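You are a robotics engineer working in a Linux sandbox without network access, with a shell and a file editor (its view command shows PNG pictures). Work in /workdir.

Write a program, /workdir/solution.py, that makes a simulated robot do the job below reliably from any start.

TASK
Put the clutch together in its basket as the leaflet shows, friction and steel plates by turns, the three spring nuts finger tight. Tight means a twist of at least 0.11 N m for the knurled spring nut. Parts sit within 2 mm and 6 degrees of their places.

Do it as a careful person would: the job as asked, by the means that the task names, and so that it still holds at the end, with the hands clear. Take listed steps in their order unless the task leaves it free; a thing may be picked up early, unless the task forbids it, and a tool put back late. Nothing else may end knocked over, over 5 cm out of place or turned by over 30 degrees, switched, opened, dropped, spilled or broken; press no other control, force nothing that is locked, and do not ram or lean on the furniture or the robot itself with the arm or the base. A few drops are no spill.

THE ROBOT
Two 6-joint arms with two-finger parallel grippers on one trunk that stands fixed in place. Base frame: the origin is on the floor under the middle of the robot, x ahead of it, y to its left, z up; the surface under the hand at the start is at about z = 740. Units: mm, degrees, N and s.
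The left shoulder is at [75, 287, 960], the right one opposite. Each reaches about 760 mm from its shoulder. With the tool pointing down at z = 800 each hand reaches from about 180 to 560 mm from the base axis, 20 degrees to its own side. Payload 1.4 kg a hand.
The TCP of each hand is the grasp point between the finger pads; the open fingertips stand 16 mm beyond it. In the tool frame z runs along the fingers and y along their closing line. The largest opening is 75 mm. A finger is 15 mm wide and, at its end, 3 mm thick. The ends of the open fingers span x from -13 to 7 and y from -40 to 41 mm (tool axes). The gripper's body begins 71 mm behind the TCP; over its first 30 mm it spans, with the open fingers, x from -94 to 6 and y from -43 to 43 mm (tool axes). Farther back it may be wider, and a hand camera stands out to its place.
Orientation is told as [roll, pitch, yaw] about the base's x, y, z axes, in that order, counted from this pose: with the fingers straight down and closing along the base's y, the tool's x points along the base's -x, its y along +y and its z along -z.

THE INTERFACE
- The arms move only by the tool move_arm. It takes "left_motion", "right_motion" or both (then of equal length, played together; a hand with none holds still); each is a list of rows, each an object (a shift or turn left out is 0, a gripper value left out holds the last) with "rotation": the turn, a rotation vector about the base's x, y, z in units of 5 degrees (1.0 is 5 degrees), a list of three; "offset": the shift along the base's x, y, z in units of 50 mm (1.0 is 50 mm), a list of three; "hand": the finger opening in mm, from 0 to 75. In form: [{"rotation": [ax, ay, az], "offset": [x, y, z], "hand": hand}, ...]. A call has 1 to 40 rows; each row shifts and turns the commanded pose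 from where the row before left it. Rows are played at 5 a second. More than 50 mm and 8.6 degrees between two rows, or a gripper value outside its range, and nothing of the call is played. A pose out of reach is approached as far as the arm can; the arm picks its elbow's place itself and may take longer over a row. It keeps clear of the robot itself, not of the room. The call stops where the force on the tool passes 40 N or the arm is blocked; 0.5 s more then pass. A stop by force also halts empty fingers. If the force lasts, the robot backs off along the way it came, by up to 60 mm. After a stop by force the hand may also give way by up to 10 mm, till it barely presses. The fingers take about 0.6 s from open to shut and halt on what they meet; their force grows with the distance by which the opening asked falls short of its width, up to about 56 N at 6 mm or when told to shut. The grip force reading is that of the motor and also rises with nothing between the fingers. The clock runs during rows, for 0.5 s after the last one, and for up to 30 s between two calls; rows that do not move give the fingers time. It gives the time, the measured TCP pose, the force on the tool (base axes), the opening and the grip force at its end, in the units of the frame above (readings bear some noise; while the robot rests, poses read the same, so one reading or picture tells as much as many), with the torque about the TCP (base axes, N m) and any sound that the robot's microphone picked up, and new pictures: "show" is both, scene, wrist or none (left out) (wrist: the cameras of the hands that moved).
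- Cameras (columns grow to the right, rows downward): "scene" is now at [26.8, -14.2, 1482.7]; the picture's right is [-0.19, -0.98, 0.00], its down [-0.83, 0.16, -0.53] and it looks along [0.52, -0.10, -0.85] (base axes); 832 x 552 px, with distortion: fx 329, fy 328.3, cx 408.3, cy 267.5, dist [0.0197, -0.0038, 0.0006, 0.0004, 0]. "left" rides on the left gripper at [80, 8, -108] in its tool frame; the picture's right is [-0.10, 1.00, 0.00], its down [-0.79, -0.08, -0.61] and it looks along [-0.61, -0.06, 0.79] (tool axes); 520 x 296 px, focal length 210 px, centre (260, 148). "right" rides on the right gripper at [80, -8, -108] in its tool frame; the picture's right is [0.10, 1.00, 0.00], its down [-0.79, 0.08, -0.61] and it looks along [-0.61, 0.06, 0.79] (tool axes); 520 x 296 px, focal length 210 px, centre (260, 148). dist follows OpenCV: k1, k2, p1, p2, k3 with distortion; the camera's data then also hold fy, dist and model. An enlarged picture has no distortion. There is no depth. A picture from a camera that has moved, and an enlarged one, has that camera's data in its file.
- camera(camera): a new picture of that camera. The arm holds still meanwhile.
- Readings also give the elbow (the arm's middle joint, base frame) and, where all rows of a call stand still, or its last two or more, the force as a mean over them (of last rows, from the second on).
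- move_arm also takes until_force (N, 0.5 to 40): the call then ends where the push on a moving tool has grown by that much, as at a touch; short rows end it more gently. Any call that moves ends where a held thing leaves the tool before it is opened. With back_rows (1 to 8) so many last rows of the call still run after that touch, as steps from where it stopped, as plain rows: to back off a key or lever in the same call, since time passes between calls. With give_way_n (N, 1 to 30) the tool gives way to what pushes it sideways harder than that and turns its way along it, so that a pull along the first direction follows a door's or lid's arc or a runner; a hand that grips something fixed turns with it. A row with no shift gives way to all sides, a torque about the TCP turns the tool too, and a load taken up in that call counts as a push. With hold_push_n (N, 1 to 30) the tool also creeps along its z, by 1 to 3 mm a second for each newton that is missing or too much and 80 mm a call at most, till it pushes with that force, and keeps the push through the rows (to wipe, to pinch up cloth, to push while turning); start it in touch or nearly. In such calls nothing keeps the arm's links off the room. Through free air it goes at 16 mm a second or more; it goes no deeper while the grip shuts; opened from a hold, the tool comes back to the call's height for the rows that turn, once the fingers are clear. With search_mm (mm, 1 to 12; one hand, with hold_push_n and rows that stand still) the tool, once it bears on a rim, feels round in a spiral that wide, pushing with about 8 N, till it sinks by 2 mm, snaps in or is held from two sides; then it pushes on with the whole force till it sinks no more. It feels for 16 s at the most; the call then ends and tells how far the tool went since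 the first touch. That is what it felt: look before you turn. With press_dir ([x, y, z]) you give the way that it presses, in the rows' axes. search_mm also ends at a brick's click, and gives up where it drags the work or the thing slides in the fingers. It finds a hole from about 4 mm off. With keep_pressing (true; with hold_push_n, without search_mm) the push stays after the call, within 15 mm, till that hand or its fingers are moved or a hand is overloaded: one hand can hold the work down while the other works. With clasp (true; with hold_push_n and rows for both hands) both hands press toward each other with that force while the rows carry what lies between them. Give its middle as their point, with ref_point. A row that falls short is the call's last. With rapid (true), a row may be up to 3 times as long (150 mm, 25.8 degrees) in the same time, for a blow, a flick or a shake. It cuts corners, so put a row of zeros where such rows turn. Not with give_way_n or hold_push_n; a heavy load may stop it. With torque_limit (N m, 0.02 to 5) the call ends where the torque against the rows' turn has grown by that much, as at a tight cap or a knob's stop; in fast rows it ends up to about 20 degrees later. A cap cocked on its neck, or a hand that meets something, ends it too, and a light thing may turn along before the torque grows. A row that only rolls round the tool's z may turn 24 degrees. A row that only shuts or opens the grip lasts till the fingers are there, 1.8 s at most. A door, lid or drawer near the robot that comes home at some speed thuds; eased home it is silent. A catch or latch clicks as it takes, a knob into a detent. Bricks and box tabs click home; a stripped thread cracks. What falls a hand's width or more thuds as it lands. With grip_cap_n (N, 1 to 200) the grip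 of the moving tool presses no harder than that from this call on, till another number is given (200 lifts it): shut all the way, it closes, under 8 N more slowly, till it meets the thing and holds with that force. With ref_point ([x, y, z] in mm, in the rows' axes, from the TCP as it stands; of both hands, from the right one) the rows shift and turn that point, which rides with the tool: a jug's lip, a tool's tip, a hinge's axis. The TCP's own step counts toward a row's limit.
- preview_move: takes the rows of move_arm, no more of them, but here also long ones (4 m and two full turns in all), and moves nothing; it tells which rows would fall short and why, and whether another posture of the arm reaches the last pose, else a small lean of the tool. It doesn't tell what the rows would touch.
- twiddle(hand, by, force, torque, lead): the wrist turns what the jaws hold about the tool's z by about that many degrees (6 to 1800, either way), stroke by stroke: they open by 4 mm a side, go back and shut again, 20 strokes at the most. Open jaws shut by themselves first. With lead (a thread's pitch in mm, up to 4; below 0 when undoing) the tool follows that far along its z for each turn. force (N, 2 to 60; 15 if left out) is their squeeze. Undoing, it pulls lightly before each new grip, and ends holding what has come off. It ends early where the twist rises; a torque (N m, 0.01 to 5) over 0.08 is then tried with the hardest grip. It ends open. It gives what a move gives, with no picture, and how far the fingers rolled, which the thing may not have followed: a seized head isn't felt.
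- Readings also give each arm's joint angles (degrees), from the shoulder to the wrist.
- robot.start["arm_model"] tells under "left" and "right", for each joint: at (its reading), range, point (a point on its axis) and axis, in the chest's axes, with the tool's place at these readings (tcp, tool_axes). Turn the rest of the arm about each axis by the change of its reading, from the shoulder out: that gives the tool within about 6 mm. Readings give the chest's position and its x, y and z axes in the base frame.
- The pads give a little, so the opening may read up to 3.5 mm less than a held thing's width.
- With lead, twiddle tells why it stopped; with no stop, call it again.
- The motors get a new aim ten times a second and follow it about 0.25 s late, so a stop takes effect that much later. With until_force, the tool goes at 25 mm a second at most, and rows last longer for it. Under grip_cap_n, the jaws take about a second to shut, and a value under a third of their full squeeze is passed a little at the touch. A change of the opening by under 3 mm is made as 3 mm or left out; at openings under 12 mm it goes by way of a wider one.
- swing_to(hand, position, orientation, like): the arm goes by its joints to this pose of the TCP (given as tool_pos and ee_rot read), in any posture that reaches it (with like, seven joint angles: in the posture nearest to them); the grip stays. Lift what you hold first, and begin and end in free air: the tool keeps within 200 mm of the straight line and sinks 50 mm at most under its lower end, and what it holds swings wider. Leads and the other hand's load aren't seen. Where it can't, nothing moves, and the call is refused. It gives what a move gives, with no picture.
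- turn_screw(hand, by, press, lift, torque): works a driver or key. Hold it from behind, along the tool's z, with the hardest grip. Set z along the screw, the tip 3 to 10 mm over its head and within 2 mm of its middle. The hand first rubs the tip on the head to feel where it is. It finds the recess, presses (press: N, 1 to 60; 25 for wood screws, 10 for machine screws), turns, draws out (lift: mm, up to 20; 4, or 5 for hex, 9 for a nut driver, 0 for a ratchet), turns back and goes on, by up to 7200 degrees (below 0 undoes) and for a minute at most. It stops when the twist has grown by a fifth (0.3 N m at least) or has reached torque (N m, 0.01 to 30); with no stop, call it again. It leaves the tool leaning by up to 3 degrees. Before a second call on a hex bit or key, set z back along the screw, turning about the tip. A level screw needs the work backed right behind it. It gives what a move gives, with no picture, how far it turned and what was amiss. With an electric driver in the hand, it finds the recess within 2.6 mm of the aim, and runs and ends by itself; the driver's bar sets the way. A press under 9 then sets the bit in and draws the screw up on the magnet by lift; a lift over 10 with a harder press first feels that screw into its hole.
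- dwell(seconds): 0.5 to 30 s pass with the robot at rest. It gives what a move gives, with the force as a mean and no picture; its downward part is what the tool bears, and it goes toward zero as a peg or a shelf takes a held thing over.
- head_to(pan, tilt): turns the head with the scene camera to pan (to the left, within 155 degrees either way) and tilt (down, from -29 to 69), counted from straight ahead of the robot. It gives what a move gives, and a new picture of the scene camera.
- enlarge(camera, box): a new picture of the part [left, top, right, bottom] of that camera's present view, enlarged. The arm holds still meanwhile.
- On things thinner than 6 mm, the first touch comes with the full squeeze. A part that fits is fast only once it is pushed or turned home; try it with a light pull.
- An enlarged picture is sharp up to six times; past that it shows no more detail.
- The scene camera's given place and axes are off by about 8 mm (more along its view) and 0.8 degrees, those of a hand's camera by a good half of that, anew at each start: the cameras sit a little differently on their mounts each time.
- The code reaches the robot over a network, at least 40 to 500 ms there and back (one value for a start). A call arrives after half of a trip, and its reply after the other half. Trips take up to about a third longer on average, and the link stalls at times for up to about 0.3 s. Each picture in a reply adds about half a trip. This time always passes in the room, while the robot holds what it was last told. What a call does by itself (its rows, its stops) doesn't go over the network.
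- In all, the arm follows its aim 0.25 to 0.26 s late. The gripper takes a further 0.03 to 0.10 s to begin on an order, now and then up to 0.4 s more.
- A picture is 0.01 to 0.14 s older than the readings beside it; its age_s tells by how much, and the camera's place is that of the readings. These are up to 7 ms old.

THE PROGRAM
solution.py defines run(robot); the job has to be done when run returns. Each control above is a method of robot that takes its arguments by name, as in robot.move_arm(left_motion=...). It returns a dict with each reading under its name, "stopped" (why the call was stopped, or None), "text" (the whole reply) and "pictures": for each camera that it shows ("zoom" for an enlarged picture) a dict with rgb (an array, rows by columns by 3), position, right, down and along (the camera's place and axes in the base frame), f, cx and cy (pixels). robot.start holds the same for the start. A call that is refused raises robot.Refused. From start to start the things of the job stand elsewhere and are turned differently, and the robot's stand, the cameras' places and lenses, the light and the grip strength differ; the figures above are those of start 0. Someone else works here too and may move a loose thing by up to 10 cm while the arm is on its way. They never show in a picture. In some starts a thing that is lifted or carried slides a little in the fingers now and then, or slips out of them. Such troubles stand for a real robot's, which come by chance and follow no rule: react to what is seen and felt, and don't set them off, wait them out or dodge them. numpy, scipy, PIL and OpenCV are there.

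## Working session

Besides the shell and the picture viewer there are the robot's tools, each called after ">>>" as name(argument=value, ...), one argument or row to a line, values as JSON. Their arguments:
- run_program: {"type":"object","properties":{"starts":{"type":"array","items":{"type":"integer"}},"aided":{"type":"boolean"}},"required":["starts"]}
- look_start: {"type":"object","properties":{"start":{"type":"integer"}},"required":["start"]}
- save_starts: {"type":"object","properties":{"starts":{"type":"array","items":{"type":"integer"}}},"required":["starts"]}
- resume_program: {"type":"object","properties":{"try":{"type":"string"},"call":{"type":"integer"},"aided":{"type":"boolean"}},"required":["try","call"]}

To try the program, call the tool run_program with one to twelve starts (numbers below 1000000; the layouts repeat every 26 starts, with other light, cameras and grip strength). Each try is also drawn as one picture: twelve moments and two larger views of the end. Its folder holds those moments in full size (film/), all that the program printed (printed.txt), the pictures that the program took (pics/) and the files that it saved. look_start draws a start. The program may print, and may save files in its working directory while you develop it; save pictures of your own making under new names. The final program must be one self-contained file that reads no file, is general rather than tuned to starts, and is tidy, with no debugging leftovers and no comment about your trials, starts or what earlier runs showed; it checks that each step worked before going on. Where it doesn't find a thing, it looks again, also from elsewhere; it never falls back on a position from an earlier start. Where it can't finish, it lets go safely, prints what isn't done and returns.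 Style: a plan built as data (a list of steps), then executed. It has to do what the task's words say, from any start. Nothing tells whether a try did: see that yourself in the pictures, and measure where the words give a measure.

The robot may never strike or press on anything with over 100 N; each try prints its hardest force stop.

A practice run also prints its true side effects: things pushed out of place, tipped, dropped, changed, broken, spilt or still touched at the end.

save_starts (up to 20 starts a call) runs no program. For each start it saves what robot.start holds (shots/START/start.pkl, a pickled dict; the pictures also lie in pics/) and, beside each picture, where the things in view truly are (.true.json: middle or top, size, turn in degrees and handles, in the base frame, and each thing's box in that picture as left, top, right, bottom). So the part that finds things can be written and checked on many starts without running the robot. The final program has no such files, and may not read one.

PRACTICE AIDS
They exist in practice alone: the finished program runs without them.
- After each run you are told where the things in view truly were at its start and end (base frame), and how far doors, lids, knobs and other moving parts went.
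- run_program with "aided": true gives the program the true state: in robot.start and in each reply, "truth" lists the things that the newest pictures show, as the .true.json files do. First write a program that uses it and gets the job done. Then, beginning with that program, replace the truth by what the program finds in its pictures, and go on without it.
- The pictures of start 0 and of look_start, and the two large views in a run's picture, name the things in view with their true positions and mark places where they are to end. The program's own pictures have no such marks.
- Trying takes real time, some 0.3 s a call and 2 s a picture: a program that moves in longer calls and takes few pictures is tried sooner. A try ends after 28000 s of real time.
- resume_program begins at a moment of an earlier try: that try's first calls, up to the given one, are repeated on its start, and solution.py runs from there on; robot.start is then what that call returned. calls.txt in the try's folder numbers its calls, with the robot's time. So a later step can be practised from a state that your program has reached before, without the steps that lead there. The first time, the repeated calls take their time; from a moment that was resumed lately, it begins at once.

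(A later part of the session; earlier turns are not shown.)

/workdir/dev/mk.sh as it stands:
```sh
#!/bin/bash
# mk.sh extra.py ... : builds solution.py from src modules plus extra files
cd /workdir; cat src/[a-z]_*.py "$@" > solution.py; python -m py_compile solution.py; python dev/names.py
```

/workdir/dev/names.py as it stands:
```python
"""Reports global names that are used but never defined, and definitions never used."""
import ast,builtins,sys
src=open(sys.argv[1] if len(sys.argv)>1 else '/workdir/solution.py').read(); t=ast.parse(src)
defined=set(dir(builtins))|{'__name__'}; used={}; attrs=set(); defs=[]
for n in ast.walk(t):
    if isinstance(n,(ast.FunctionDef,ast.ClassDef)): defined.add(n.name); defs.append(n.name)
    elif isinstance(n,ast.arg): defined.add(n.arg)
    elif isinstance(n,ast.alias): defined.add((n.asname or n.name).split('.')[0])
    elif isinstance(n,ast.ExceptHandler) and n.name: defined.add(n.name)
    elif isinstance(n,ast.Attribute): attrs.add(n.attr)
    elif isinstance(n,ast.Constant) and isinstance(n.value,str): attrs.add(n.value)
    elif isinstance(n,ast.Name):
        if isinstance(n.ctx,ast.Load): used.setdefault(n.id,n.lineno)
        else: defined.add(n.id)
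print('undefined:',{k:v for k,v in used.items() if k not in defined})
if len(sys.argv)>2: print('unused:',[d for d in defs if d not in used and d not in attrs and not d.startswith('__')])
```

```bash
cd /workdir && cat src/d_vision.py; dev/st.sh 048
```

```text
# ------------------------------------------------------------------------------------------------------------ vision

def told_frame(picture):
    u, _, v = np.linalg.svd(np.c_[picture['right'], picture['down'], picture['along']])
    return frame(picture['position'], u @ v)


def tint(rgb, kind):
    """How surely each pixel has the red of a spring or the gold of a nut, from 0 to 1."""
    r, g, b = np.moveaxis(rgb.astype('f4'), -1, 0)
    excess = r - np.maximum(g, b) if kind == 'spring' else g - b - 2 * np.maximum(r - 1.5 * g, 0) - np.maximum(g - r, 0)
    return np.clip((excess / (r + g + b + 12) - 0.17) / 0.16, 0, 1)


def direction(normal):
    """Which of eight directions each normal in the picture has."""
    return np.round(np.arctan2(normal[:, 1], normal[:, 0]) / math.pi * 8).astype(int) % 8


class View:
    """A picture without distortion, and the edges in it."""

    def __init__(self, rgb, f, centre, camera):
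        self.rgb, self.f, self.centre, self.camera, self.maps = rgb, f, centre, camera, []
        self.image = cv2.GaussianBlur(np.sqrt(rgb.astype('f4') + 8) * 16, (0, 0), 0.9)

    def pixel(self, points):
        """Where points given in the camera's frame are shown."""
        return self.centre + self.f * points[..., :2] / np.maximum(points[..., 2:], 1)

    def shown(self, points):
        """Where points given in the base frame are shown."""
        return self.pixel(put(inv(self.camera.T), points))

    def hit(self, uv, height):
        """Where the ray through a pixel comes down to that height."""
        T = self.camera.T
        ray = T[:3, :3] @ np.r_[(uv - self.centre) / self.f, 1]
        return T[:3, 3] + ray * (height - T[2, 3]) / min(ray[2], -0.01)

    def scale(self, point):
        """Pixels a mm at a point."""
        return self.f[0] / max(put(inv(self.camera.T), point)[2], 60)

    def faces(self, T):
        """Whether a flat thing at this frame shows its face; seen edge-on, it would fit any straight line."""
        return abs(unit(T[:3, 3] - self.camera.place) @ T[:3, 2]) > 0.3

    def normals(self, points, along):
        """Where edge points given in the camera's frame are shown, and the edges' normals there."""
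        uv = self.pixel(points)
        return uv, unit((self.pixel(points + 0.1 * along) - uv)[:, ::-1] * [1, -1])

    def within(self, uv, margin):
        return ((uv > margin) & (uv < np.array(self.image.shape[1::-1]) - 1 - margin)).all(-1)

    def peaks(self, uv, normal, reach):
        """Offsets and strengths of the three clearest edges across each point."""
        s = np.arange(-reach - 2, reach + 3)
        total = 0
        for t in (-1.5, 0, 1.5):
            xy = ((uv + t * normal[:, ::-1] * [-1, 1])[:, None] + s[:, None] * normal[:, None]).astype('f4')
            total = total + cv2.remap(self.image, xy[..., 0], xy[..., 1], cv2.INTER_LINEAR, borderMode=cv2.BORDER_REPLICATE)
        slope = norm(total[:, 2:] - total[:, :-2], axis=2) / (6 * math.sqrt(3))
        a, b, c = slope[:, :-2], slope[:, 1:-1], slope[:, 2:]
        nearby = cv2.dilate(slope, np.ones((1, 9), 'u1'))[:, 1:-1]
        strength = np.where((b >= a) & (b > c) & (b > 0.3 * nearby) & (b > 1), b, 0)
        offset = s[2:-2] + np.clip(0.5 * (a - c) / np.minimum(a - 2 * b + c, -1e-6), -1, 1)
        k = np.argsort(-strength, axis=1)[:, :3]
        return np.take_along_axis(offset, k, 1), np.take_along_axis(strength, k, 1)

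    def edge_maps(self):
        """How clearly an edge runs through each place of the picture at half size, for eight directions."""
        if not self.maps:
            gx, gy = (cv2.Sobel(self.image, cv2.CV_32F, a, 1 - a) / 8 for a in (1, 0))
            xx, xy, yy = (gx * gx).mean(2), (gx * gy).mean(2), (gy * gy).mean(2)
            for i in range(8):
                c, s = math.cos(i * math.pi / 8), math.sin(i * math.pi / 8)
                g = np.maximum(c * c * xx + 2 * c * s * xy + s * s * yy, 0)
                m = cv2.GaussianBlur((g / (xx + yy + 1e-6)) ** 4 * g / (g + 6), (0, 0), 1.6)
                m = cv2.resize(m, None, fx=0.5, fy=0.5, interpolation=cv2.INTER_AREA)
                self.maps.append(m - 0.7 * cv2.blur(m, (15, 15)))
        return self.maps

    def slide(self, uv, normal, reach):
        """The mean edge score of these points for each shift within reach, and the shifts."""
        r = int(reach / 2) + 1
        way = direction(normal)
        score = np.zeros((2 * r + 1, 2 * r + 1), 'f4')
        inside = self.within(uv, 0)
        for i, m in enumerate(self.edge_maps()):
            m = cv2.copyMakeBorder(m, r, r + 1, r, r + 1, cv2.BORDER_CONSTANT, value=0)
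            for u, v in np.round(uv[(way == i) & inside] / 2 - 0.25).astype(int):
                score += m[v:v + 2 * r + 1, u:u + 2 * r + 1]
        steps = 2.0 * np.arange(-r, r + 1)
        return score / max(inside.sum(), 0.7 * len(uv), 1), np.stack(np.meshgrid(steps, steps), -1)


class RedView(View):
    """Only the red things of a view, as filled patches, at three pixels a mm or less near a point."""

    def __init__(self, view, point):
        shrink = min(1.0, 3 / view.scale(point))
        red = tint(cv2.resize(view.rgb, None, fx=shrink, fy=shrink, interpolation=cv2.INTER_AREA), 'spring')
        size = int(2.8 * shrink * view.scale(point)) * 2 + 1
        red = cv2.morphologyEx(red, cv2.MORPH_CLOSE, cv2.getStructuringElement(cv2.MORPH_ELLIPSE, (size, size)))
        super().__init__(np.dstack([200 * red ** 2] * 3), view.f * shrink, (view.centre + 0.5) * shrink - 0.5, view.camera)


class Fit:
    """Lays the outlines of some bodies onto a view. They move with z, which the belief holds to be standard normal."""

    def __init__(self, view, bodies, screens=()):
        self.view, self.count = view, len(bodies)
        self.links = list(bodies) + [s for s in screens if s not in bodies]
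        self.start, rates = zip(*[link.seen_from(view.camera) for link in self.links])
        cov = np.vstack(rates) @ view.camera.belief.cov @ np.vstack(rates[:self.count]).T
        spread, ways = np.linalg.eigh(cov[:6 * self.count])
        self.basis = (cov @ ways[:, spread > 1e-5] / np.sqrt(spread[spread > 1e-5])).reshape(len(self.links), 6, -1)
        self.z = np.zeros(self.basis.shape[2])
        self.seen, self.shares, self.scores, self.score = {}, {}, {}, 0.0

    def frame(self, i):
        return moved(self.start[i], self.basis[i] @ self.z)

    def select(self, most):
        """Picks about so many edge points of each body that nothing hides."""
        frames = [self.frame(i) for i in range(len(self.links))]
        backs = [inv(T) for T in frames]
        self.seen, self.shares = {}, {}
        for i, body in enumerate(self.links[:self.count]):
            points, along, outward = body.shape.outline(backs[i][:3, 3])
            probes = put(frames[i], points + 0.35 * outward)
            inside = self.view.within(self.view.pixel(probes), 3) & (probes[:, 2] > 30)
            k = np.flatnonzero(inside)[::1 + inside.sum() // (2 * most)]
            if outward.any():
                k = k[~body.shape.hides(put(backs[i], probes[k]), backs[i][:3, 3])]
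            facing = len(k)
            for link, back in zip(self.links, backs):
                if link is not body:
                    k = k[~link.shape.hides(put(back, probes[k]), back[:3, 3])]
            self.shares[body] = inside.mean() * len(k) / max(facing, 1)
            if len(k) >= 12:
                self.seen[i] = points[k], along[k]

    def project(self, i):
        """The edge points of a body in the camera's frame and in the picture, and their normals there."""
        T = self.frame(i)
        points = put(T, self.seen[i][0])
        return (points, *self.view.normals(points, self.seen[i][1] @ T[:3, :3].T))

    def rates(self, i, points, normal):
        """How many pixels the points go along normal as the body moves."""
        n = normal * self.view.f / points[:, 2:]
        pull = np.c_[n, -(n * points[:, :2]).sum(1) / points[:, 2]]
        return np.c_[pull, np.cross(points - self.frame(i)[:3, 3], pull) * DEG]

    def match(self, i, sigma):
        """The information and the pull that the edges within about sigma pixels give, and how well each point matches."""
        points, uv, normal = self.project(i)
        offset, strength = self.view.peaks(uv, normal, int(2 * sigma + 2))
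        weight = strength / (strength + 3) * np.exp(-offset ** 2 / (2 * sigma ** 2))
        best = np.arange(len(weight)), weight.argmax(1)
        J = self.rates(i, points, normal)
        weighted = J.T * weight[best] * 4 / (2 + sigma) ** 2
        return weighted @ J, weighted @ offset[best], weight[best]

    def refine(self, sigmas):
        for sigma in sigmas:
            H, g = np.eye(len(self.z)), -self.z
            for i in self.seen:
                information, pull = self.match(i, sigma)[:2]
                H, g = H + self.basis[i].T @ information @ self.basis[i], g + self.basis[i].T @ pull
            self.z = self.z + np.linalg.solve(H, g)

    def rate(self):
        matches = {self.links[i]: self.match(i, 0.9)[2] for i in self.seen}
        self.scores = {body: float(m.mean()) for body, m in matches.items()}
        self.score = float(np.concatenate(list(matches.values())).mean()) if matches else 0.0
        return self.score

    def guesses(self, tries):
        """Random draws of z, each slid to where its outline meets most edges; the best first."""
        rng, found = np.random.default_rng(0), []
        for attempt in range(tries):
            fresh = attempt <= tries / 2
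            around = 0 * self.z if fresh else max(found, key=lambda f: f[0])[1]
            points = {i: self.project(i)[0] for i in self.seen}
            drift = np.array([np.vstack([self.rates(i, p, np.tile(axis, (len(p), 1))) @ self.basis[i]
                                         for i, p in points.items()]).mean(0) for axis in np.eye(2)])
            spread = drift @ drift.T + 4 * np.eye(2)
            follow = drift.T @ inv(spread)
            z = rng.normal(size=len(self.z)) * (0 if attempt == 0 else 1.1 if fresh else 0.5)
            self.z = z = around + z - follow @ drift @ z
            uv, normal = (np.vstack(a) for a in zip(*[self.project(i)[1:] for i in self.seen]))
            thin = 1 + len(uv) // 350
            reach = min(130, 3.3 * math.sqrt(spread.diagonal().max())) if fresh else 12
            score, shift = self.view.slide(uv[::thin], normal[::thin], reach)
            whole = shift + drift @ z
            score = score * (1 - 0.012 * ((whole @ inv(spread)) * whole).sum(-1))
            k = np.unravel_index(score.argmax(), score.shape)
            found.append((float(score[k]), z + follow @ shift[k]))
        return [z for _, z in sorted(found, key=lambda f: -f[0])]

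    def swarm(self, size=3000, elite=60):
        """Breeds draws of z, on ever sharper edge maps, for their outline to meet edges. Gives the best distinct ones."""
        rng, self.z = np.random.default_rng(0), 0 * self.z
        self.select(80)
        edges = {i: self.project(i) for i in self.seen}
        if not edges:
            return []
        J = np.vstack([self.rates(i, points, normal) @ self.basis[i] for i, (points, _, normal) in edges.items()])
        draws, shown = rng.normal(size=(2 * size, len(self.z))), J.T @ J / len(J)
        for blur in (8, 6, 4, 3, 2, 1.5):
            maps, scores = np.array([cv2.GaussianBlur(m, (0, 0), blur / 3) for m in self.view.edge_maps()]), []
            for i, (points, _, normal) in edges.items():
                shift, turn = np.split((draws @ self.basis[i].T)[:, None], 2, axis=2)
                swing = np.cross(turn * DEG, points - self.start[i][:3, 3])
                uv = self.view.pixel(points + shift + swing + np.cross(turn * DEG, swing) / 2)
                u, v = (np.clip(uv[..., c] / 2 + 0.25, 0, maps.shape[2 - c] - 1).astype(int) for c in (0, 1))
                scores.append(maps[direction(normal), v, u])
            best = draws[np.argsort(-np.hstack(scores).mean(1) * (1 - 0.01 * (draws ** 2).sum(1)))[:elite]]
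            steps = rng.multivariate_normal(self.z, inv(4 * np.eye(len(shown)) + shown * len(shown) / blur ** 2), size)
            draws = np.vstack([best, np.repeat(best, size // elite, 0) + steps])
        distinct = []
        for z in best:
            distinct += [z] * all((z - other) @ shown @ (z - other) > 9 for other in distinct)
        return distinct[:4]

    def settle(self, z, rough):
        """Refines a guess; gives its merit, and what there is to keep of it."""
        self.z = z
        self.select(300)
        self.refine((3, 3, 2, 2) if rough else (2, 1.5))
        if rough:
            self.select(300)
        self.refine((1.5, 1.2, 1))
        return self.rate() - 0.001 * self.z @ self.z, self.z, self.seen, self.shares

    def search(self):
        """Finds the best z and its score, from 0 to 1. The less is known, the more guesses are tried."""
        self.select(250)
        if not self.seen:
            return self
        play = max(norm(self.rates(i, *self.project(i)[::2]) @ self.basis[i], axis=1).mean() for i in self.seen)
        starts = [self.z] + (self.guesses(int(np.clip(2 * play, 6, 40)))[:1 if play < 4 else 3] if play > 1.5 else [])
        results = [self.settle(z, play > 3) for z in starts]
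        if play > 5 and max(r[0] for r in results) < 0.45:
            results += [self.settle(z, False) for z in self.swarm()]
        _, self.z, self.seen, self.shares = max(results, key=lambda r: r[0])
        self.rate()
        return self

    def commit(self):
        """Hands what the picture tells to the belief."""
        sightings = []
        for i in self.seen:
            information, pull, _ = self.match(i, 1.0)
            (across, along, turn), ray = self.links[i].shape.VAGUENESS, np.r_[unit(self.frame(i)[:3, 3]), 0, 0, 0]
            soften = inv(np.eye(6) + information @ (np.diag([across] * 3 + [turn] * 3) ** 2 + along ** 2 * np.outer(ray, ray)))
            sightings.append((self.links[i], self.frame(i), soften @ information, soften @ pull))
        self.view.camera.belief.learn(self.view.camera, sightings)


== 048_start18    648 c387  LIES [0.  0.2 0.4 0.1 0.  0.4] 0.63 jumps 1
put in friction plate 2 | 412 c270 relay [friction plate(618.0 -92.3 797.0 | 2.0 lean 38.3)]
```

```bash
cd /workdir && dev/mk.sh && python dev/names.py solution.py u; rm -rf dev/src_049; cp -r src dev/src_049; cp solution.py dev/solution_049.py; grep -n -i -E "open\(|pickle|imwrite|Spy|log\(|truth|import " solution.py; wc solution.py
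```

```text
undefined: {}
undefined: {}
unused: []
7:import collections
8:import contextlib
9:import functools
10:import itertools
11:import math
13:import cv2
14:import numpy as np
15:from numpy.linalg import inv, norm
  2026  13130 103643 solution.py
```

>>> run_program(
  starts=[25,260,261,262,263,265,267,269,271,272,273,278],
)

```text
start 25: the program ran to its end; ended at 1567 s after 915 calls; force stops 0; side effects: none; picture: runs/049_start25/film.png
truly, at the start (base frame, mm): clutch hub middle [655.0, 49.0, 775.0], turned -173.0 degrees; friction plate middle [630.0, 205.0, 760.0], turned -90.0 degrees; steel clutch plate middle [630.0, -255.0, 759.0], turned -90.0 degrees; friction plate middle [465.0, 205.0, 760.0], turned -90.0 degrees; steel clutch plate middle [630.0, -405.0, 759.0], turned -90.0 degrees; friction plate middle [465.0, 55.0, 760.0], turned -90.0 degrees; pressure plate middle [496.0, -404.0, 759.0], turned 14.0 degrees; clutch spring middle [542.0, -212.0, 759.0], turned 45.0 degrees; clutch spring middle [534.0, -268.0, 759.0], turned -47.0 degrees; clutch spring middle [556.0, -317.0, 759.0], turned -177.0 degrees; knurled spring nut middle [465.0, -198.0, 755.0], turned 75.0 degrees; knurled spring nut middle [440.0, -240.0, 755.0], turned -90.0 degrees; knurled spring nut middle [406.0, -347.0, 755.0], turned -28.0 degrees; clutch parts board middle [545.0, -100.0, 749.0], turned -90.0 degrees; clutch basket middle [615.0, -100.0, 778.0], turned -90.0 degrees
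truly, at the end (base frame, mm): clutch hub middle [615.0, -101.0, 811.0], turned 149.0 degrees; friction plate middle [615.0, -100.0, 801.0], turned -151.0 degrees; friction plate middle [615.0, -100.0, 791.0], turned -151.0 degrees; steel clutch plate middle [615.0, -101.0, 793.0], turned -31.0 degrees; friction plate middle [615.0, -100.0, 796.0], turned -31.0 degrees; pressure plate middle [615.0, -101.0, 813.0], turned 29.0 degrees; clutch spring middle [603.0, -120.0, 817.0], turned 72.0 degrees; clutch spring middle [604.0, -82.0, 817.0], turned -28.0 degrees; clutch spring middle [637.0, -101.0, 817.0], turned -150.0 degrees; knurled spring nut middle [638.0, -101.0, 834.0], turned 28.0 degrees; knurled spring nut middle [604.0, -81.0, 834.0], turned -138.0 degrees; knurled spring nut middle [604.0, -120.0, 834.0], turned -65.0 degrees
Done: find the basket
Done: calibrate the hands
Done: put in the hub
Done: put in friction plate 1
Done: put in steel plate 1
Done: put in friction plate 2
Done: put in steel plate 2
Done: put in friction plate 3
Done: put on the pressure plate
Done: put on spring 1
Done: put on spring 2
Done: put on spring 3
Done: screw on nut 1
Done: screw on nut 2
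Done: screw on nut 3
Done: withdraw and check

start 260: the program ran to its end; ended at 1740 s after 837 calls; force stops 0; side effects: none; picture: runs/049_start260/film.png
truly, at the start (base frame, mm): clutch hub middle [619.0, 114.0, 775.0], turned 101.0 degrees; friction plate middle [580.0, 255.0, 760.0], turned -90.0 degrees; steel clutch plate middle [580.0, -205.0, 759.0], turned -90.0 degrees; friction plate middle [415.0, 255.0, 760.0], turned -90.0 degrees; steel clutch plate middle [580.0, -355.0, 759.0], turned -90.0 degrees; friction plate middle [415.0, 105.0, 760.0], turned -90.0 degrees; pressure plate middle [353.0, -403.0, 759.0], turned -170.0 degrees; clutch spring middle [420.0, -109.0, 759.0], turned 171.0 degrees; clutch spring middle [441.0, -174.0, 759.0], turned -63.0 degrees; clutch spring middle [489.0, -236.0, 759.0], turned -149.0 degrees; knurled spring nut middle [352.0, -96.0, 755.0], turned 162.0 degrees; knurled spring nut middle [360.0, -204.0, 755.0], turned -100.0 degrees; knurled spring nut middle [335.0, -296.0, 755.0], turned -109.0 degrees; clutch parts board middle [495.0, -50.0, 749.0], turned -90.0 degrees; clutch basket middle [565.0, -50.0, 778.0], turned -90.0 degrees
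truly, at the end (base frame, mm): clutch hub middle [565.0, -51.0, 811.0], turned 29.0 degrees; friction plate middle [565.0, -51.0, 791.0], turned -150.0 degrees; steel clutch plate middle [565.0, -51.0, 799.0], turned -30.0 degrees; friction plate middle [565.0, -50.0, 796.0], turned -151.0 degrees; steel clutch plate middle [565.0, -51.0, 793.0], turned -30.0 degrees; friction plate middle [565.0, -50.0, 801.0], turned -151.0 degrees; pressure plate middle [565.0, -51.0, 813.0], turned -91.0 degrees; clutch spring middle [587.0, -51.0, 817.0], turned -168.0 degrees; clutch spring middle [553.0, -70.0, 817.0], turned -50.0 degrees; clutch spring middle [554.0, -32.0, 817.0], turned -137.0 degrees; knurled spring nut middle [554.0, -70.0, 834.0], turned 98.0 degrees; knurled spring nut middle [554.0, -31.0, 834.0], turned -149.0 degrees; knurled spring nut middle [588.0, -51.0, 834.0], turned -93.0 degrees
Done: find the basket
Done: calibrate the hands
Done: put in the hub
Done: put in friction plate 1
Done: put in steel plate 1
Done: put in friction plate 2
Done: put in steel plate 2
Done: put in friction plate 3
Done: put on the pressure plate
Done: put on spring 1
Done: put on spring 2
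Done: put on spring 3
Done: screw on nut 1
Done: screw on nut 2
Done: screw on nut 3
Done: withdraw and check

start 261: the program ran to its end; ended at 1467 s after 888 calls; force stops 0; side effects: none; picture: runs/049_start261/film.png
truly, at the start (base frame, mm): clutch hub middle [704.0, 169.0, 775.0], turned 11.0 degrees; friction plate middle [630.0, 305.0, 760.0], turned -90.0 degrees; steel clutch plate middle [630.0, -155.0, 759.0], turned -90.0 degrees; friction plate middle [465.0, 305.0, 760.0], turned -90.0 degrees; steel clutch plate middle [630.0, -305.0, 759.0], turned -90.0 degrees; friction plate middle [465.0, 155.0, 760.0], turned -90.0 degrees; pressure plate middle [404.0, -379.0, 759.0], turned 54.0 degrees; clutch spring middle [500.0, -90.0, 759.0], turned -90.0 degrees; clutch spring middle [537.0, -129.0, 759.0], turned -13.0 degrees; clutch spring middle [480.0, -190.0, 759.0], turned -172.0 degrees; knurled spring nut middle [405.0, -78.0, 755.0], turned -132.0 degrees; knurled spring nut middle [440.0, -116.0, 755.0], turned -94.0 degrees; knurled spring nut middle [424.0, -207.0, 755.0], turned 6.0 degrees; clutch parts board middle [545.0, 0.0, 749.0], turned -90.0 degrees; clutch basket middle [615.0, 0.0, 778.0], turned -90.0 degrees
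truly, at the end (base frame, mm): clutch hub middle [615.0, -1.0, 811.0], turned 29.0 degrees; friction plate middle [615.0, -1.0, 791.0], turned -91.0 degrees; steel clutch plate middle [615.0, 0.0, 799.0], turned -31.0 degrees; friction plate middle [615.0, -1.0, 796.0], turned -151.0 degrees; steel clutch plate middle [615.0, 0.0, 793.0], turned -31.0 degrees; friction plate middle [615.0, 0.0, 801.0], turned -91.0 degrees; pressure plate middle [615.0, 0.0, 813.0], turned 149.0 degrees; clutch spring middle [605.0, 19.0, 817.0], turned -77.0 degrees; clutch spring middle [604.0, -19.0, 817.0], turned -1.0 degrees; clutch spring middle [638.0, 0.0, 817.0], turned -158.0 degrees; knurled spring nut middle [638.0, -1.0, 834.0], turned -173.0 degrees; knurled spring nut middle [605.0, 19.0, 834.0], turned -146.0 degrees; knurled spring nut middle [604.0, -20.0, 834.0], turned -43.0 degrees
Done: find the basket
Done: calibrate the hands
Done: put in the hub
Done: put in friction plate 1
Done: put in steel plate 1
Done: put in friction plate 2
Done: put in steel plate 2
Done: put in friction plate 3
Done: put on the pressure plate
Done: put on spring 1
Done: put on spring 2
Done: put on spring 3
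Done: screw on nut 1
Done: screw on nut 2
Done: screw on nut 3
Done: withdraw and check

start 262: the program ran to its end; ended at 1624 s after 887 calls; force stops 0; side effects: none; picture: runs/049_start262/film.png
truly, at the start (base frame, mm): clutch hub middle [671.0, 175.0, 773.0], turned 93.0 degrees; friction plate middle [580.0, 305.0, 760.0], turned -90.0 degrees; steel clutch plate middle [580.0, -155.0, 759.0], turned -90.0 degrees; friction plate middle [415.0, 305.0, 760.0], turned -90.0 degrees; steel clutch plate middle [580.0, -305.0, 759.0], turned -90.0 degrees; friction plate middle [415.0, 155.0, 760.0], turned -90.0 degrees; pressure plate middle [417.0, -378.0, 759.0], turned 120.0 degrees; clutch spring middle [450.0, -90.0, 759.0], turned -90.0 degrees; clutch spring middle [450.0, -140.0, 759.0], turned -90.0 degrees; clutch spring middle [485.0, -174.0, 759.0], turned 25.0 degrees; knurled spring nut middle [372.0, -72.0, 755.0], turned -179.0 degrees; knurled spring nut middle [418.0, -156.0, 755.0], turned -68.0 degrees; knurled spring nut middle [311.0, -209.0, 746.0], turned 27.0 degrees; clutch parts board middle [495.0, 0.0, 749.0], turned -90.0 degrees; clutch basket middle [565.0, 0.0, 778.0], turned -90.0 degrees
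truly, at the end (base frame, mm): clutch hub middle [565.0, 0.0, 811.0], turned 30.0 degrees; friction plate middle [565.0, 0.0, 791.0], turned -151.0 degrees; steel clutch plate middle [565.0, 0.0, 799.0], turned -30.0 degrees; friction plate middle [565.0, 0.0, 796.0], turned -151.0 degrees; steel clutch plate middle [565.0, 0.0, 793.0], turned -30.0 degrees; friction plate middle [565.0, 0.0, 801.0], turned -91.0 degrees; pressure plate middle [565.0, 0.0, 813.0], turned 150.0 degrees; clutch spring middle [587.0, 1.0, 817.0], turned -72.0 degrees; clutch spring middle [554.0, 19.0, 817.0], turned -91.0 degrees; clutch spring middle [554.0, -19.0, 817.0], turned 62.0 degrees; knurled spring nut middle [554.0, 19.0, 834.0], turned 128.0 degrees; knurled spring nut middle [554.0, -20.0, 834.0], turned -118.0 degrees; knurled spring nut middle [587.0, 0.0, 834.0], turned -2.0 degrees
Done: find the basket
Done: calibrate the hands
Done: put in the hub
Done: put in friction plate 1
Done: put in steel plate 1
Done: put in friction plate 2
Done: put in steel plate 2
Done: put in friction plate 3
Done: put on the pressure plate
Done: put on spring 1
Done: put on spring 2
Done: put on spring 3
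Done: screw on nut 1
Done: screw on nut 2
Done: screw on nut 3
Done: withdraw and check

start 263: the program ran to its end; ended at 1553 s after 942 calls; force stops 0; side effects: none; picture: runs/049_start263/film.png
truly, at the start (base frame, mm): clutch hub middle [600.0, 57.0, 775.0], turned 73.0 degrees; friction plate middle [530.0, 205.0, 760.0], turned -90.0 degrees; steel clutch plate middle [530.0, -255.0, 759.0], turned -90.0 degrees; friction plate middle [365.0, 205.0, 760.0], turned -90.0 degrees; steel clutch plate middle [530.0, -405.0, 759.0], turned -90.0 degrees; friction plate middle [365.0, 55.0, 760.0], turned -90.0 degrees; pressure plate middle [316.0, -392.0, 759.0], turned 11.0 degrees; clutch spring middle [415.0, -176.0, 759.0], turned 77.0 degrees; clutch spring middle [449.0, -233.0, 759.0], turned 26.0 degrees; clutch spring middle [408.0, -301.0, 759.0], turned -123.0 degrees; knurled spring nut middle [312.0, -193.0, 755.0], turned 170.0 degrees; knurled spring nut middle [355.0, -228.0, 755.0], turned 88.0 degrees; knurled spring nut middle [365.0, -298.0, 755.0], turned -4.0 degrees; clutch parts board middle [445.0, -100.0, 749.0], turned -90.0 degrees; clutch basket middle [515.0, -100.0, 778.0], turned -90.0 degrees
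truly, at the end (base frame, mm): clutch hub middle [515.0, -101.0, 811.0], turned 29.0 degrees; friction plate middle [515.0, -101.0, 791.0], turned -151.0 degrees; steel clutch plate middle [515.0, -101.0, 799.0], turned -30.0 degrees; friction plate middle [515.0, -100.0, 796.0], turned -151.0 degrees; steel clutch plate middle [515.0, -101.0, 793.0], turned -30.0 degrees; friction plate middle [515.0, -100.0, 801.0], turned -151.0 degrees; pressure plate middle [515.0, -101.0, 813.0], turned 30.0 degrees; clutch spring middle [537.0, -101.0, 817.0], turned 92.0 degrees; clutch spring middle [504.0, -81.0, 817.0], turned 22.0 degrees; clutch spring middle [504.0, -119.0, 817.0], turned -49.0 degrees; knurled spring nut middle [504.0, -120.0, 834.0], turned 88.0 degrees; knurled spring nut middle [538.0, -101.0, 834.0], turned 61.0 degrees; knurled spring nut middle [504.0, -81.0, 834.0], turned -36.0 degrees
Done: find the basket
Done: calibrate the hands
Done: put in the hub
Done: put in friction plate 1
Done: put in steel plate 1
Done: put in friction plate 2
Done: put in steel plate 2
Done: put in friction plate 3
Done: put on the pressure plate
put on spring 1: the spring is not seen where it was
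Done: put on spring 1
put on spring 2: the spring is not seen where it was
Done: put on spring 2
Done: put on spring 3
Done: screw on nut 1
Done: screw on nut 2
Done: screw on nut 3
Done: withdraw and check

start 265: the program ran to its end; ended at 1744 s after 837 calls; force stops 0; side effects: none; picture: runs/049_start265/film.png
truly, at the start (base frame, mm): clutch hub middle [580.0, 155.0, 775.0], turned -90.0 degrees; friction plate middle [580.0, 305.0, 760.0], turned -90.0 degrees; steel clutch plate middle [580.0, -155.0, 759.0], turned -90.0 degrees; friction plate middle [415.0, 305.0, 760.0], turned -90.0 degrees; steel clutch plate middle [580.0, -305.0, 759.0], turned -90.0 degrees; friction plate middle [415.0, 155.0, 760.0], turned -90.0 degrees; pressure plate middle [354.0, -305.0, 759.0], turned 109.0 degrees; clutch spring middle [427.0, -59.0, 759.0], turned 168.0 degrees; clutch spring middle [480.0, -149.0, 759.0], turned 141.0 degrees; clutch spring middle [460.0, -267.0, 759.0], turned 50.0 degrees; knurled spring nut middle [391.0, -41.0, 755.0], turned -126.0 degrees; knurled spring nut middle [380.0, -156.0, 755.0], turned 102.0 degrees; knurled spring nut middle [354.0, -210.0, 755.0], turned -174.0 degrees; clutch parts board middle [495.0, 0.0, 749.0], turned -90.0 degrees; clutch basket middle [565.0, 0.0, 778.0], turned -90.0 degrees
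truly, at the end (base frame, mm): clutch hub middle [565.0, 0.0, 811.0], turned -90.0 degrees; friction plate middle [565.0, 0.0, 791.0], turned -151.0 degrees; steel clutch plate middle [565.0, 0.0, 799.0], turned -30.0 degrees; friction plate middle [565.0, 0.0, 796.0], turned -150.0 degrees; steel clutch plate middle [565.0, 0.0, 793.0], turned -31.0 degrees; friction plate middle [565.0, 0.0, 801.0], turned -150.0 degrees; pressure plate middle [565.0, 0.0, 813.0], turned 150.0 degrees; clutch spring middle [587.0, 1.0, 817.0], turned -176.0 degrees; clutch spring middle [553.0, 19.0, 817.0], turned 156.0 degrees; clutch spring middle [554.0, -19.0, 817.0], turned 93.0 degrees; knurled spring nut middle [554.0, 19.0, 834.0], turned -149.0 degrees; knurled spring nut middle [554.0, -19.0, 834.0], turned 37.0 degrees; knurled spring nut middle [587.0, 0.0, 834.0], turned -165.0 degrees
Done: find the basket
Done: calibrate the hands
Done: put in the hub
Done: put in friction plate 1
Done: put in steel plate 1
Done: put in friction plate 2
Done: put in steel plate 2
Done: put in friction plate 3
Done: put on the pressure plate
Done: put on spring 1
Done: put on spring 2
Done: put on spring 3
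Done: screw on nut 1
Done: screw on nut 2
Done: screw on nut 3
Done: withdraw and check

start 267: the program ran to its end; ended at 1760 s after 923 calls; force stops 0; side effects: none; picture: runs/049_start267/film.png
truly, at the start (base frame, mm): clutch hub middle [630.0, 155.0, 775.0], turned -90.0 degrees; friction plate middle [630.0, 305.0, 760.0], turned -90.0 degrees; steel clutch plate middle [630.0, -155.0, 759.0], turned -90.0 degrees; friction plate middle [465.0, 305.0, 760.0], turned -90.0 degrees; steel clutch plate middle [630.0, -305.0, 759.0], turned -90.0 degrees; friction plate middle [465.0, 155.0, 760.0], turned -90.0 degrees; pressure plate middle [454.0, -364.0, 759.0], turned 47.0 degrees; clutch spring middle [535.0, -106.0, 759.0], turned 31.0 degrees; clutch spring middle [473.0, -159.0, 759.0], turned -59.0 degrees; clutch spring middle [529.0, -234.0, 759.0], turned -155.0 degrees; knurled spring nut middle [413.0, -62.0, 755.0], turned -27.0 degrees; knurled spring nut middle [383.0, -141.0, 755.0], turned -67.0 degrees; knurled spring nut middle [385.0, -246.0, 755.0], turned -114.0 degrees
truly, at the end (base frame, mm): clutch hub middle [615.0, 0.0, 811.0], turned -90.0 degrees; friction plate middle [615.0, 0.0, 791.0], turned -150.0 degrees; steel clutch plate middle [615.0, 0.0, 799.0], turned -30.0 degrees; friction plate middle [615.0, 0.0, 796.0], turned -151.0 degrees; steel clutch plate middle [615.0, 0.0, 793.0], turned -30.0 degrees; friction plate middle [615.0, 0.0, 801.0], turned -151.0 degrees; pressure plate middle [615.0, 0.0, 813.0], turned 151.0 degrees; clutch spring middle [604.0, 19.0, 817.0], turned 42.0 degrees; clutch spring middle [637.0, 0.0, 817.0], turned -61.0 degrees; clutch spring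 middle [604.0, -19.0, 817.0], turned -141.0 degrees; knurled spring nut middle [604.0, 19.0, 834.0], turned -72.0 degrees; knurled spring nut middle [604.0, -20.0, 834.0], turned -139.0 degrees; knurled spring nut middle [638.0, 0.0, 834.0], turned -102.0 degrees
Done: find the basket
Done: calibrate the hands
Done: put in the hub
Done: put in friction plate 1
Done: put in steel plate 1
Done: put in friction plate 2
Done: put in steel plate 2
Done: put in friction plate 3
Done: put on the pressure plate
Done: put on spring 1
Done: put on spring 2
Done: put on spring 3
Done: screw on nut 1
Done: screw on nut 2
Done: screw on nut 3
Done: withdraw and check

start 269: the program ran to its end; ended at 1724 s after 1065 calls; force stops 0; side effects: none; picture: runs/049_start269/film.png
truly, at the start (base frame, mm): clutch hub middle [688.0, 51.0, 775.0], turned 83.0 degrees; friction plate middle [630.0, 205.0, 760.0], turned -90.0 degrees; steel clutch plate middle [630.0, -255.0, 759.0], turned -90.0 degrees; friction plate middle [465.0, 205.0, 760.0], turned -90.0 degrees; steel clutch plate middle [630.0, -405.0, 759.0], turned -90.0 degrees; friction plate middle [465.0, 55.0, 760.0], turned -90.0 degrees; pressure plate middle [422.0, -431.0, 759.0], turned 3.0 degrees; clutch spring middle [500.0, -190.0, 759.0], turned -90.0 degrees; clutch spring middle [552.0, -236.0, 759.0], turned 155.0 degrees; clutch spring middle [543.0, -302.0, 759.0], turned -167.0 degrees; knurled spring nut middle [481.0, -152.0, 755.0], turned -77.0 degrees; knurled spring nut middle [422.0, -274.0, 755.0], turned -134.0 degrees; knurled spring nut middle [364.0, -287.0, 749.0], turned 86.0 degrees; clutch parts board middle [545.0, -100.0, 749.0], turned -90.0 degrees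; clutch basket middle [615.0, -100.0, 778.0], turned -90.0 degrees
truly, at the end (base frame, mm): clutch hub middle [615.0, -101.0, 811.0], turned 29.0 degrees; friction plate middle [615.0, -100.0, 801.0], turned -150.0 degrees; friction plate middle [615.0, -100.0, 791.0], turned -150.0 degrees; steel clutch plate middle [615.0, -101.0, 793.0], turned -30.0 degrees; friction plate middle [615.0, -101.0, 796.0], turned -90.0 degrees; pressure plate middle [615.0, -101.0, 813.0], turned 29.0 degrees; clutch spring middle [604.0, -82.0, 817.0], turned -92.0 degrees; clutch spring middle [603.0, -120.0, 817.0], turned -161.0 degrees; clutch spring middle [637.0, -101.0, 817.0], turned -140.0 degrees; knurled spring nut middle [604.0, -81.0, 834.0], turned -139.0 degrees; knurled spring nut middle [638.0, -101.0, 834.0], turned -170.0 degrees; knurled spring nut middle [604.0, -120.0, 834.0], turned 55.0 degrees
Done: find the basket
Done: calibrate the hands
Done: put in the hub
Done: put in friction plate 1
Done: put in steel plate 1
Done: put in friction plate 2
Done: put in steel plate 2
put in friction plate 3: the friction plate has slid in the fingers
Done: put in friction plate 3
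Done: put on the pressure plate
Done: put on spring 1
Done: put on spring 2
Done: put on spring 3
Done: screw on nut 1
screw on nut 2: the nut is not seen where it was
Done: screw on nut 2
screw on nut 3: the nut is not seen where it was
Done: screw on nut 3
Done: withdraw and check

start 271: the program ran to its end; ended at 1659 s after 900 calls; force stops 0; side effects: none; picture: runs/049_start271/film.png
truly, at the start (base frame, mm): clutch hub middle [719.0, 196.0, 774.0], turned 89.0 degrees; friction plate middle [630.0, 355.0, 760.0], turned -90.0 degrees; steel clutch plate middle [630.0, -105.0, 759.0], turned -90.0 degrees; friction plate middle [465.0, 355.0, 760.0], turned -90.0 degrees; steel clutch plate middle [630.0, -255.0, 759.0], turned -90.0 degrees; friction plate middle [465.0, 205.0, 760.0], turned -90.0 degrees; pressure plate middle [430.0, -231.0, 759.0], turned 92.0 degrees; clutch spring middle [488.0, 17.0, 759.0], turned -25.0 degrees; clutch spring middle [540.0, -83.0, 759.0], turned -78.0 degrees; clutch spring middle [461.0, -113.0, 759.0], turned -17.0 degrees; knurled spring nut middle [440.0, -40.0, 755.0], turned -90.0 degrees; knurled spring nut middle [398.0, -63.0, 755.0], turned 121.0 degrees; knurled spring nut middle [384.0, -142.0, 755.0], turned 18.0 degrees; clutch parts board middle [545.0, 50.0, 749.0], turned -90.0 degrees; clutch basket middle [615.0, 50.0, 778.0], turned -90.0 degrees
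truly, at the end (base frame, mm): clutch hub middle [615.0, 50.0, 811.0], turned 29.0 degrees; friction plate middle [615.0, 50.0, 791.0], turned -151.0 degrees; steel clutch plate middle [615.0, 50.0, 799.0], turned -31.0 degrees; friction plate middle [615.0, 50.0, 796.0], turned -151.0 degrees; steel clutch plate middle [615.0, 50.0, 793.0], turned -31.0 degrees; friction plate middle [615.0, 50.0, 801.0], turned -151.0 degrees; pressure plate middle [615.0, 50.0, 813.0], turned 149.0 degrees; clutch spring middle [603.0, 70.0, 817.0], turned -3.0 degrees; clutch spring middle [603.0, 31.0, 817.0], turned -85.0 degrees; clutch spring middle [637.0, 50.0, 817.0], turned -6.0 degrees; knurled spring nut middle [604.0, 69.0, 834.0], turned -119.0 degrees; knurled spring nut middle [637.0, 49.0, 834.0], turned 104.0 degrees; knurled spring nut middle [603.0, 30.0, 834.0], turned -16.0 degrees
Done: find the basket
Done: calibrate the hands
Done: put in the hub
Done: put in friction plate 1
Done: put in steel plate 1
Done: put in friction plate 2
Done: put in steel plate 2
Done: put in friction plate 3
Done: put on the pressure plate
Done: put on spring 1
Done: put on spring 2
Done: put on spring 3
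Done: screw on nut 1
Done: screw on nut 2
Done: screw on nut 3
Done: withdraw and check

start 272: the program ran to its end; ended at 1696 s after 985 calls; force stops 0; side effects: none; picture: runs/049_start272/film.png
truly, at the start (base frame, mm): clutch hub middle [646.0, 158.0, 775.0], turned -163.0 degrees; friction plate middle [580.0, 305.0, 760.0], turned -90.0 degrees; steel clutch plate middle [580.0, -155.0, 759.0], turned -90.0 degrees; friction plate middle [415.0, 305.0, 760.0], turned -90.0 degrees; steel clutch plate middle [580.0, -305.0, 759.0], turned -90.0 degrees; friction plate middle [415.0, 155.0, 760.0], turned -90.0 degrees; pressure plate middle [387.0, -327.0, 759.0], turned -18.0 degrees; clutch spring middle [448.0, -38.0, 759.0], turned -161.0 degrees; clutch spring middle [495.0, -110.0, 759.0], turned 45.0 degrees; clutch spring middle [451.0, -206.0, 759.0], turned -107.0 degrees; knurled spring nut middle [397.0, -19.0, 755.0], turned -134.0 degrees; knurled spring nut middle [321.0, -139.0, 751.0], turned 111.0 degrees; knurled spring nut middle [358.0, -186.0, 755.0], turned -73.0 degrees; clutch parts board middle [495.0, 0.0, 749.0], turned -90.0 degrees; clutch basket middle [565.0, 0.0, 778.0], turned -90.0 degrees
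truly, at the end (base frame, mm): clutch hub middle [565.0, -1.0, 811.0], turned 149.0 degrees; friction plate middle [565.0, 0.0, 791.0], turned -151.0 degrees; steel clutch plate middle [565.0, 0.0, 799.0], turned -30.0 degrees; friction plate middle [565.0, 0.0, 796.0], turned -151.0 degrees; steel clutch plate middle [565.0, 0.0, 793.0], turned -31.0 degrees; friction plate middle [565.0, 0.0, 801.0], turned -151.0 degrees; pressure plate middle [565.0, 0.0, 813.0], turned 30.0 degrees; clutch spring middle [554.0, 19.0, 817.0], turned -163.0 degrees; clutch spring middle [587.0, 0.0, 817.0], turned 58.0 degrees; clutch spring middle [553.0, -19.0, 817.0], turned -87.0 degrees; knurled spring nut middle [588.0, -1.0, 834.0], turned -148.0 degrees; knurled spring nut middle [554.0, -20.0, 834.0], turned 7.0 degrees; knurled spring nut middle [554.0, 19.0, 834.0], turned -100.0 degrees
Done: find the basket
Done: calibrate the hands
put in the hub: stopped in row 5 (left hand): the held thing left the tool; the commanded pose is now the measured one
Done: put in the hub
Done: put in friction plate 1
Done: put in steel plate 1
Done: put in friction plate 2
Done: put in steel plate 2
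Done: put in friction plate 3
Done: put on the pressure plate
Done: put on spring 1
Done: put on spring 2
Done: put on spring 3
Done: screw on nut 1
Done: screw on nut 2
screw on nut 3: the nut is not seen where it was
Done: screw on nut 3
Done: withdraw and check

start 273: the program ran to its end; ended at 1676 s after 909 calls; force stops 0; side effects: none; picture: runs/049_start273/film.png
truly, at the start (base frame, mm): clutch hub middle [717.0, 50.0, 774.0], turned -102.0 degrees; friction plate middle [630.0, 205.0, 760.0], turned -90.0 degrees; steel clutch plate middle [630.0, -255.0, 759.0], turned -90.0 degrees; friction plate middle [465.0, 205.0, 760.0], turned -90.0 degrees; steel clutch plate middle [630.0, -405.0, 759.0], turned -90.0 degrees; friction plate middle [465.0, 55.0, 760.0], turned -90.0 degrees; pressure plate middle [403.0, -418.0, 759.0], turned 71.0 degrees; clutch spring middle [495.0, -140.0, 759.0], turned 55.0 degrees; clutch spring middle [529.0, -244.0, 759.0], turned -94.0 degrees; clutch spring middle [496.0, -303.0, 759.0], turned 25.0 degrees; knurled spring nut middle [445.0, -148.0, 755.0], turned -84.0 degrees; knurled spring nut middle [403.0, -199.0, 755.0], turned 17.0 degrees; knurled spring nut middle [433.0, -319.0, 755.0], turned 147.0 degrees; clutch parts board middle [545.0, -100.0, 749.0], turned -90.0 degrees; clutch basket middle [615.0, -100.0, 778.0], turned -90.0 degrees
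truly, at the end (base frame, mm): clutch hub middle [615.0, -100.0, 811.0], turned -91.0 degrees; friction plate middle [615.0, -100.0, 801.0], turned -151.0 degrees; steel clutch plate middle [615.0, -101.0, 799.0], turned -30.0 degrees; friction plate middle [615.0, -100.0, 791.0], turned -151.0 degrees; friction plate middle [615.0, -100.0, 796.0], turned -91.0 degrees; pressure plate middle [615.0, -101.0, 813.0], turned 150.0 degrees; clutch spring middle [637.0, -100.0, 817.0], turned 63.0 degrees; clutch spring middle [604.0, -81.0, 817.0], turned -89.0 degrees; clutch spring middle [604.0, -119.0, 817.0], turned 26.0 degrees; knurled spring nut middle [604.0, -120.0, 834.0], turned -156.0 degrees; knurled spring nut middle [638.0, -101.0, 834.0], turned -35.0 degrees; knurled spring nut middle [604.0, -81.0, 834.0], turned 99.0 degrees
Done: find the basket
Done: calibrate the hands
Done: put in the hub
Done: put in friction plate 1
Done: put in steel plate 1
Done: put in friction plate 2
Done: put in steel plate 2
Done: put in friction plate 3
Done: put on the pressure plate
put on spring 1: the spring is not seen where it was
Done: put on spring 1
Done: put on spring 2
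Done: put on spring 3
Done: screw on nut 1
Done: screw on nut 2
Done: screw on nut 3
Done: withdraw and check

start 278: the program ran to its end; ended at 1706 s after 1070 calls; force stops 0; side effects: none; picture: runs/049_start278/film.png
truly, at the start (base frame, mm): clutch hub middle [659.0, 108.0, 775.0], turned -154.0 degrees; friction plate middle [680.0, 255.0, 760.0], turned -90.0 degrees; steel clutch plate middle [680.0, -205.0, 759.0], turned -90.0 degrees; friction plate middle [515.0, 255.0, 760.0], turned -90.0 degrees; steel clutch plate middle [680.0, -355.0, 759.0], turned -90.0 degrees; friction plate middle [515.0, 105.0, 760.0], turned -90.0 degrees; pressure plate middle [496.0, -400.0, 759.0], turned 66.0 degrees; clutch spring middle [530.0, -78.0, 759.0], turned 52.0 degrees; clutch spring middle [521.0, -137.0, 759.0], turned -115.0 degrees; clutch spring middle [524.0, -253.0, 759.0], turned 134.0 degrees; knurled spring nut middle [434.0, -102.0, 755.0], turned -152.0 degrees; knurled spring nut middle [446.0, -169.0, 755.0], turned 128.0 degrees; knurled spring nut middle [490.0, -240.0, 755.0], turned -90.0 degrees
truly, at the end (base frame, mm): clutch hub middle [666.0, -50.0, 811.0], turned 148.0 degrees; friction plate middle [666.0, -50.0, 801.0], turned -91.0 degrees; steel clutch plate middle [666.0, -50.0, 799.0], turned -31.0 degrees; friction plate middle [666.0, -50.0, 796.0], turned -151.0 degrees; steel clutch plate middle [666.0, -50.0, 793.0], turned -31.0 degrees; friction plate middle [666.0, -50.0, 791.0], turned -91.0 degrees; pressure plate middle [666.0, -50.0, 813.0], turned 149.0 degrees; clutch spring middle [655.0, -31.0, 817.0], turned 45.0 degrees; clutch spring middle [688.0, -50.0, 817.0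], turned -113.0 degrees; clutch spring middle [654.0, -69.0, 817.0], turned 147.0 degrees; knurled spring nut middle [654.0, -69.0, 834.0], turned 125.0 degrees; knurled spring nut middle [688.0, -51.0, 834.0], turned 70.0 degrees; knurled spring nut middle [655.0, -30.0, 834.0], turned -145.0 degrees
Done: find the basket
Done: calibrate the hands
put in the hub: stopped in row 5 (left hand): the held thing left the tool; the commanded pose is now the measured one
Done: put in the hub
Done: put in friction plate 1
Done: put in steel plate 1
Done: put in friction plate 2
Done: put in steel plate 2
Done: put in friction plate 3
Done: put on the pressure plate
Done: put on spring 1
Done: put on spring 2
Done: put on spring 3
Done: screw on nut 1
Done: screw on nut 2
Done: screw on nut 3
Done: withdraw and check
```

View /workdir/runs/049_start25/film.png

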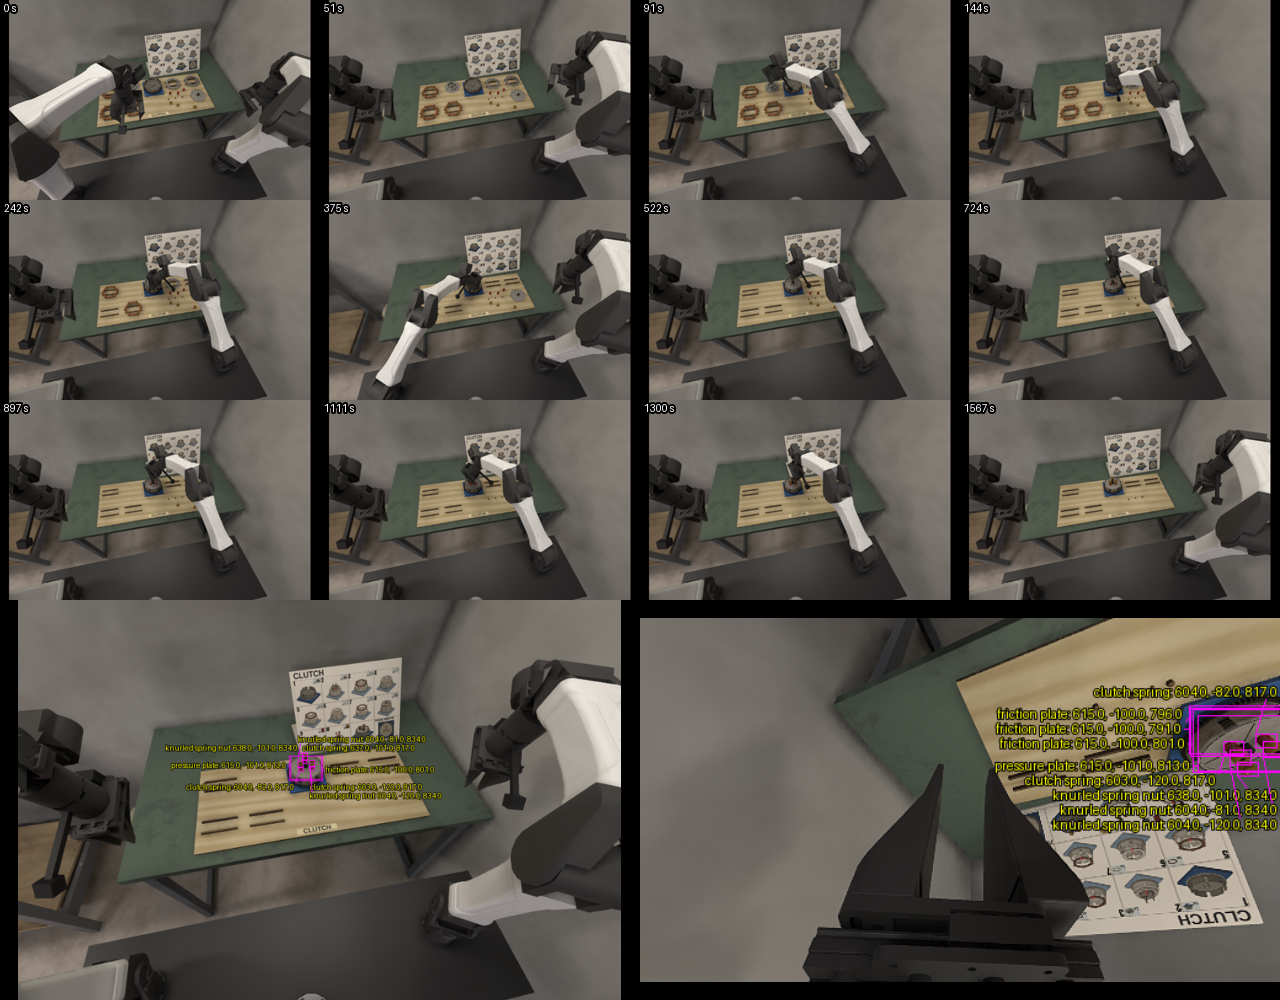

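```bash
cd /workdir; ls runs/049_start272 runs/049_start272/pics | head -20; for s in 272 278; do echo == $s; grep -n -i -B8 -A6 -E "left the tool|stopped" runs/049_start$s/calls.txt | cut -c1-260 | head -40; done; grep -l -i -E "thud|crack" runs/049_start*/*.txt; head -5 runs/049_start272/calls.txt
```

```text
runs/049_start272:
calls.txt
film
film.png
pics
printed.txt
solution.py

runs/049_start272/pics:
000_left.json
000_left.png
000_right.json
000_right.png
000_scene.json
000_scene.png
006_zoom.json
006_zoom.png
007_zoom.json
007_zoom.png
009_zoom.json
== 272
== 278
1 2.8 s move_arm
2 3.7 s swing_to
3 6.4 s move_arm
4 7.3 s swing_to
5 7.5 s enlarge
```

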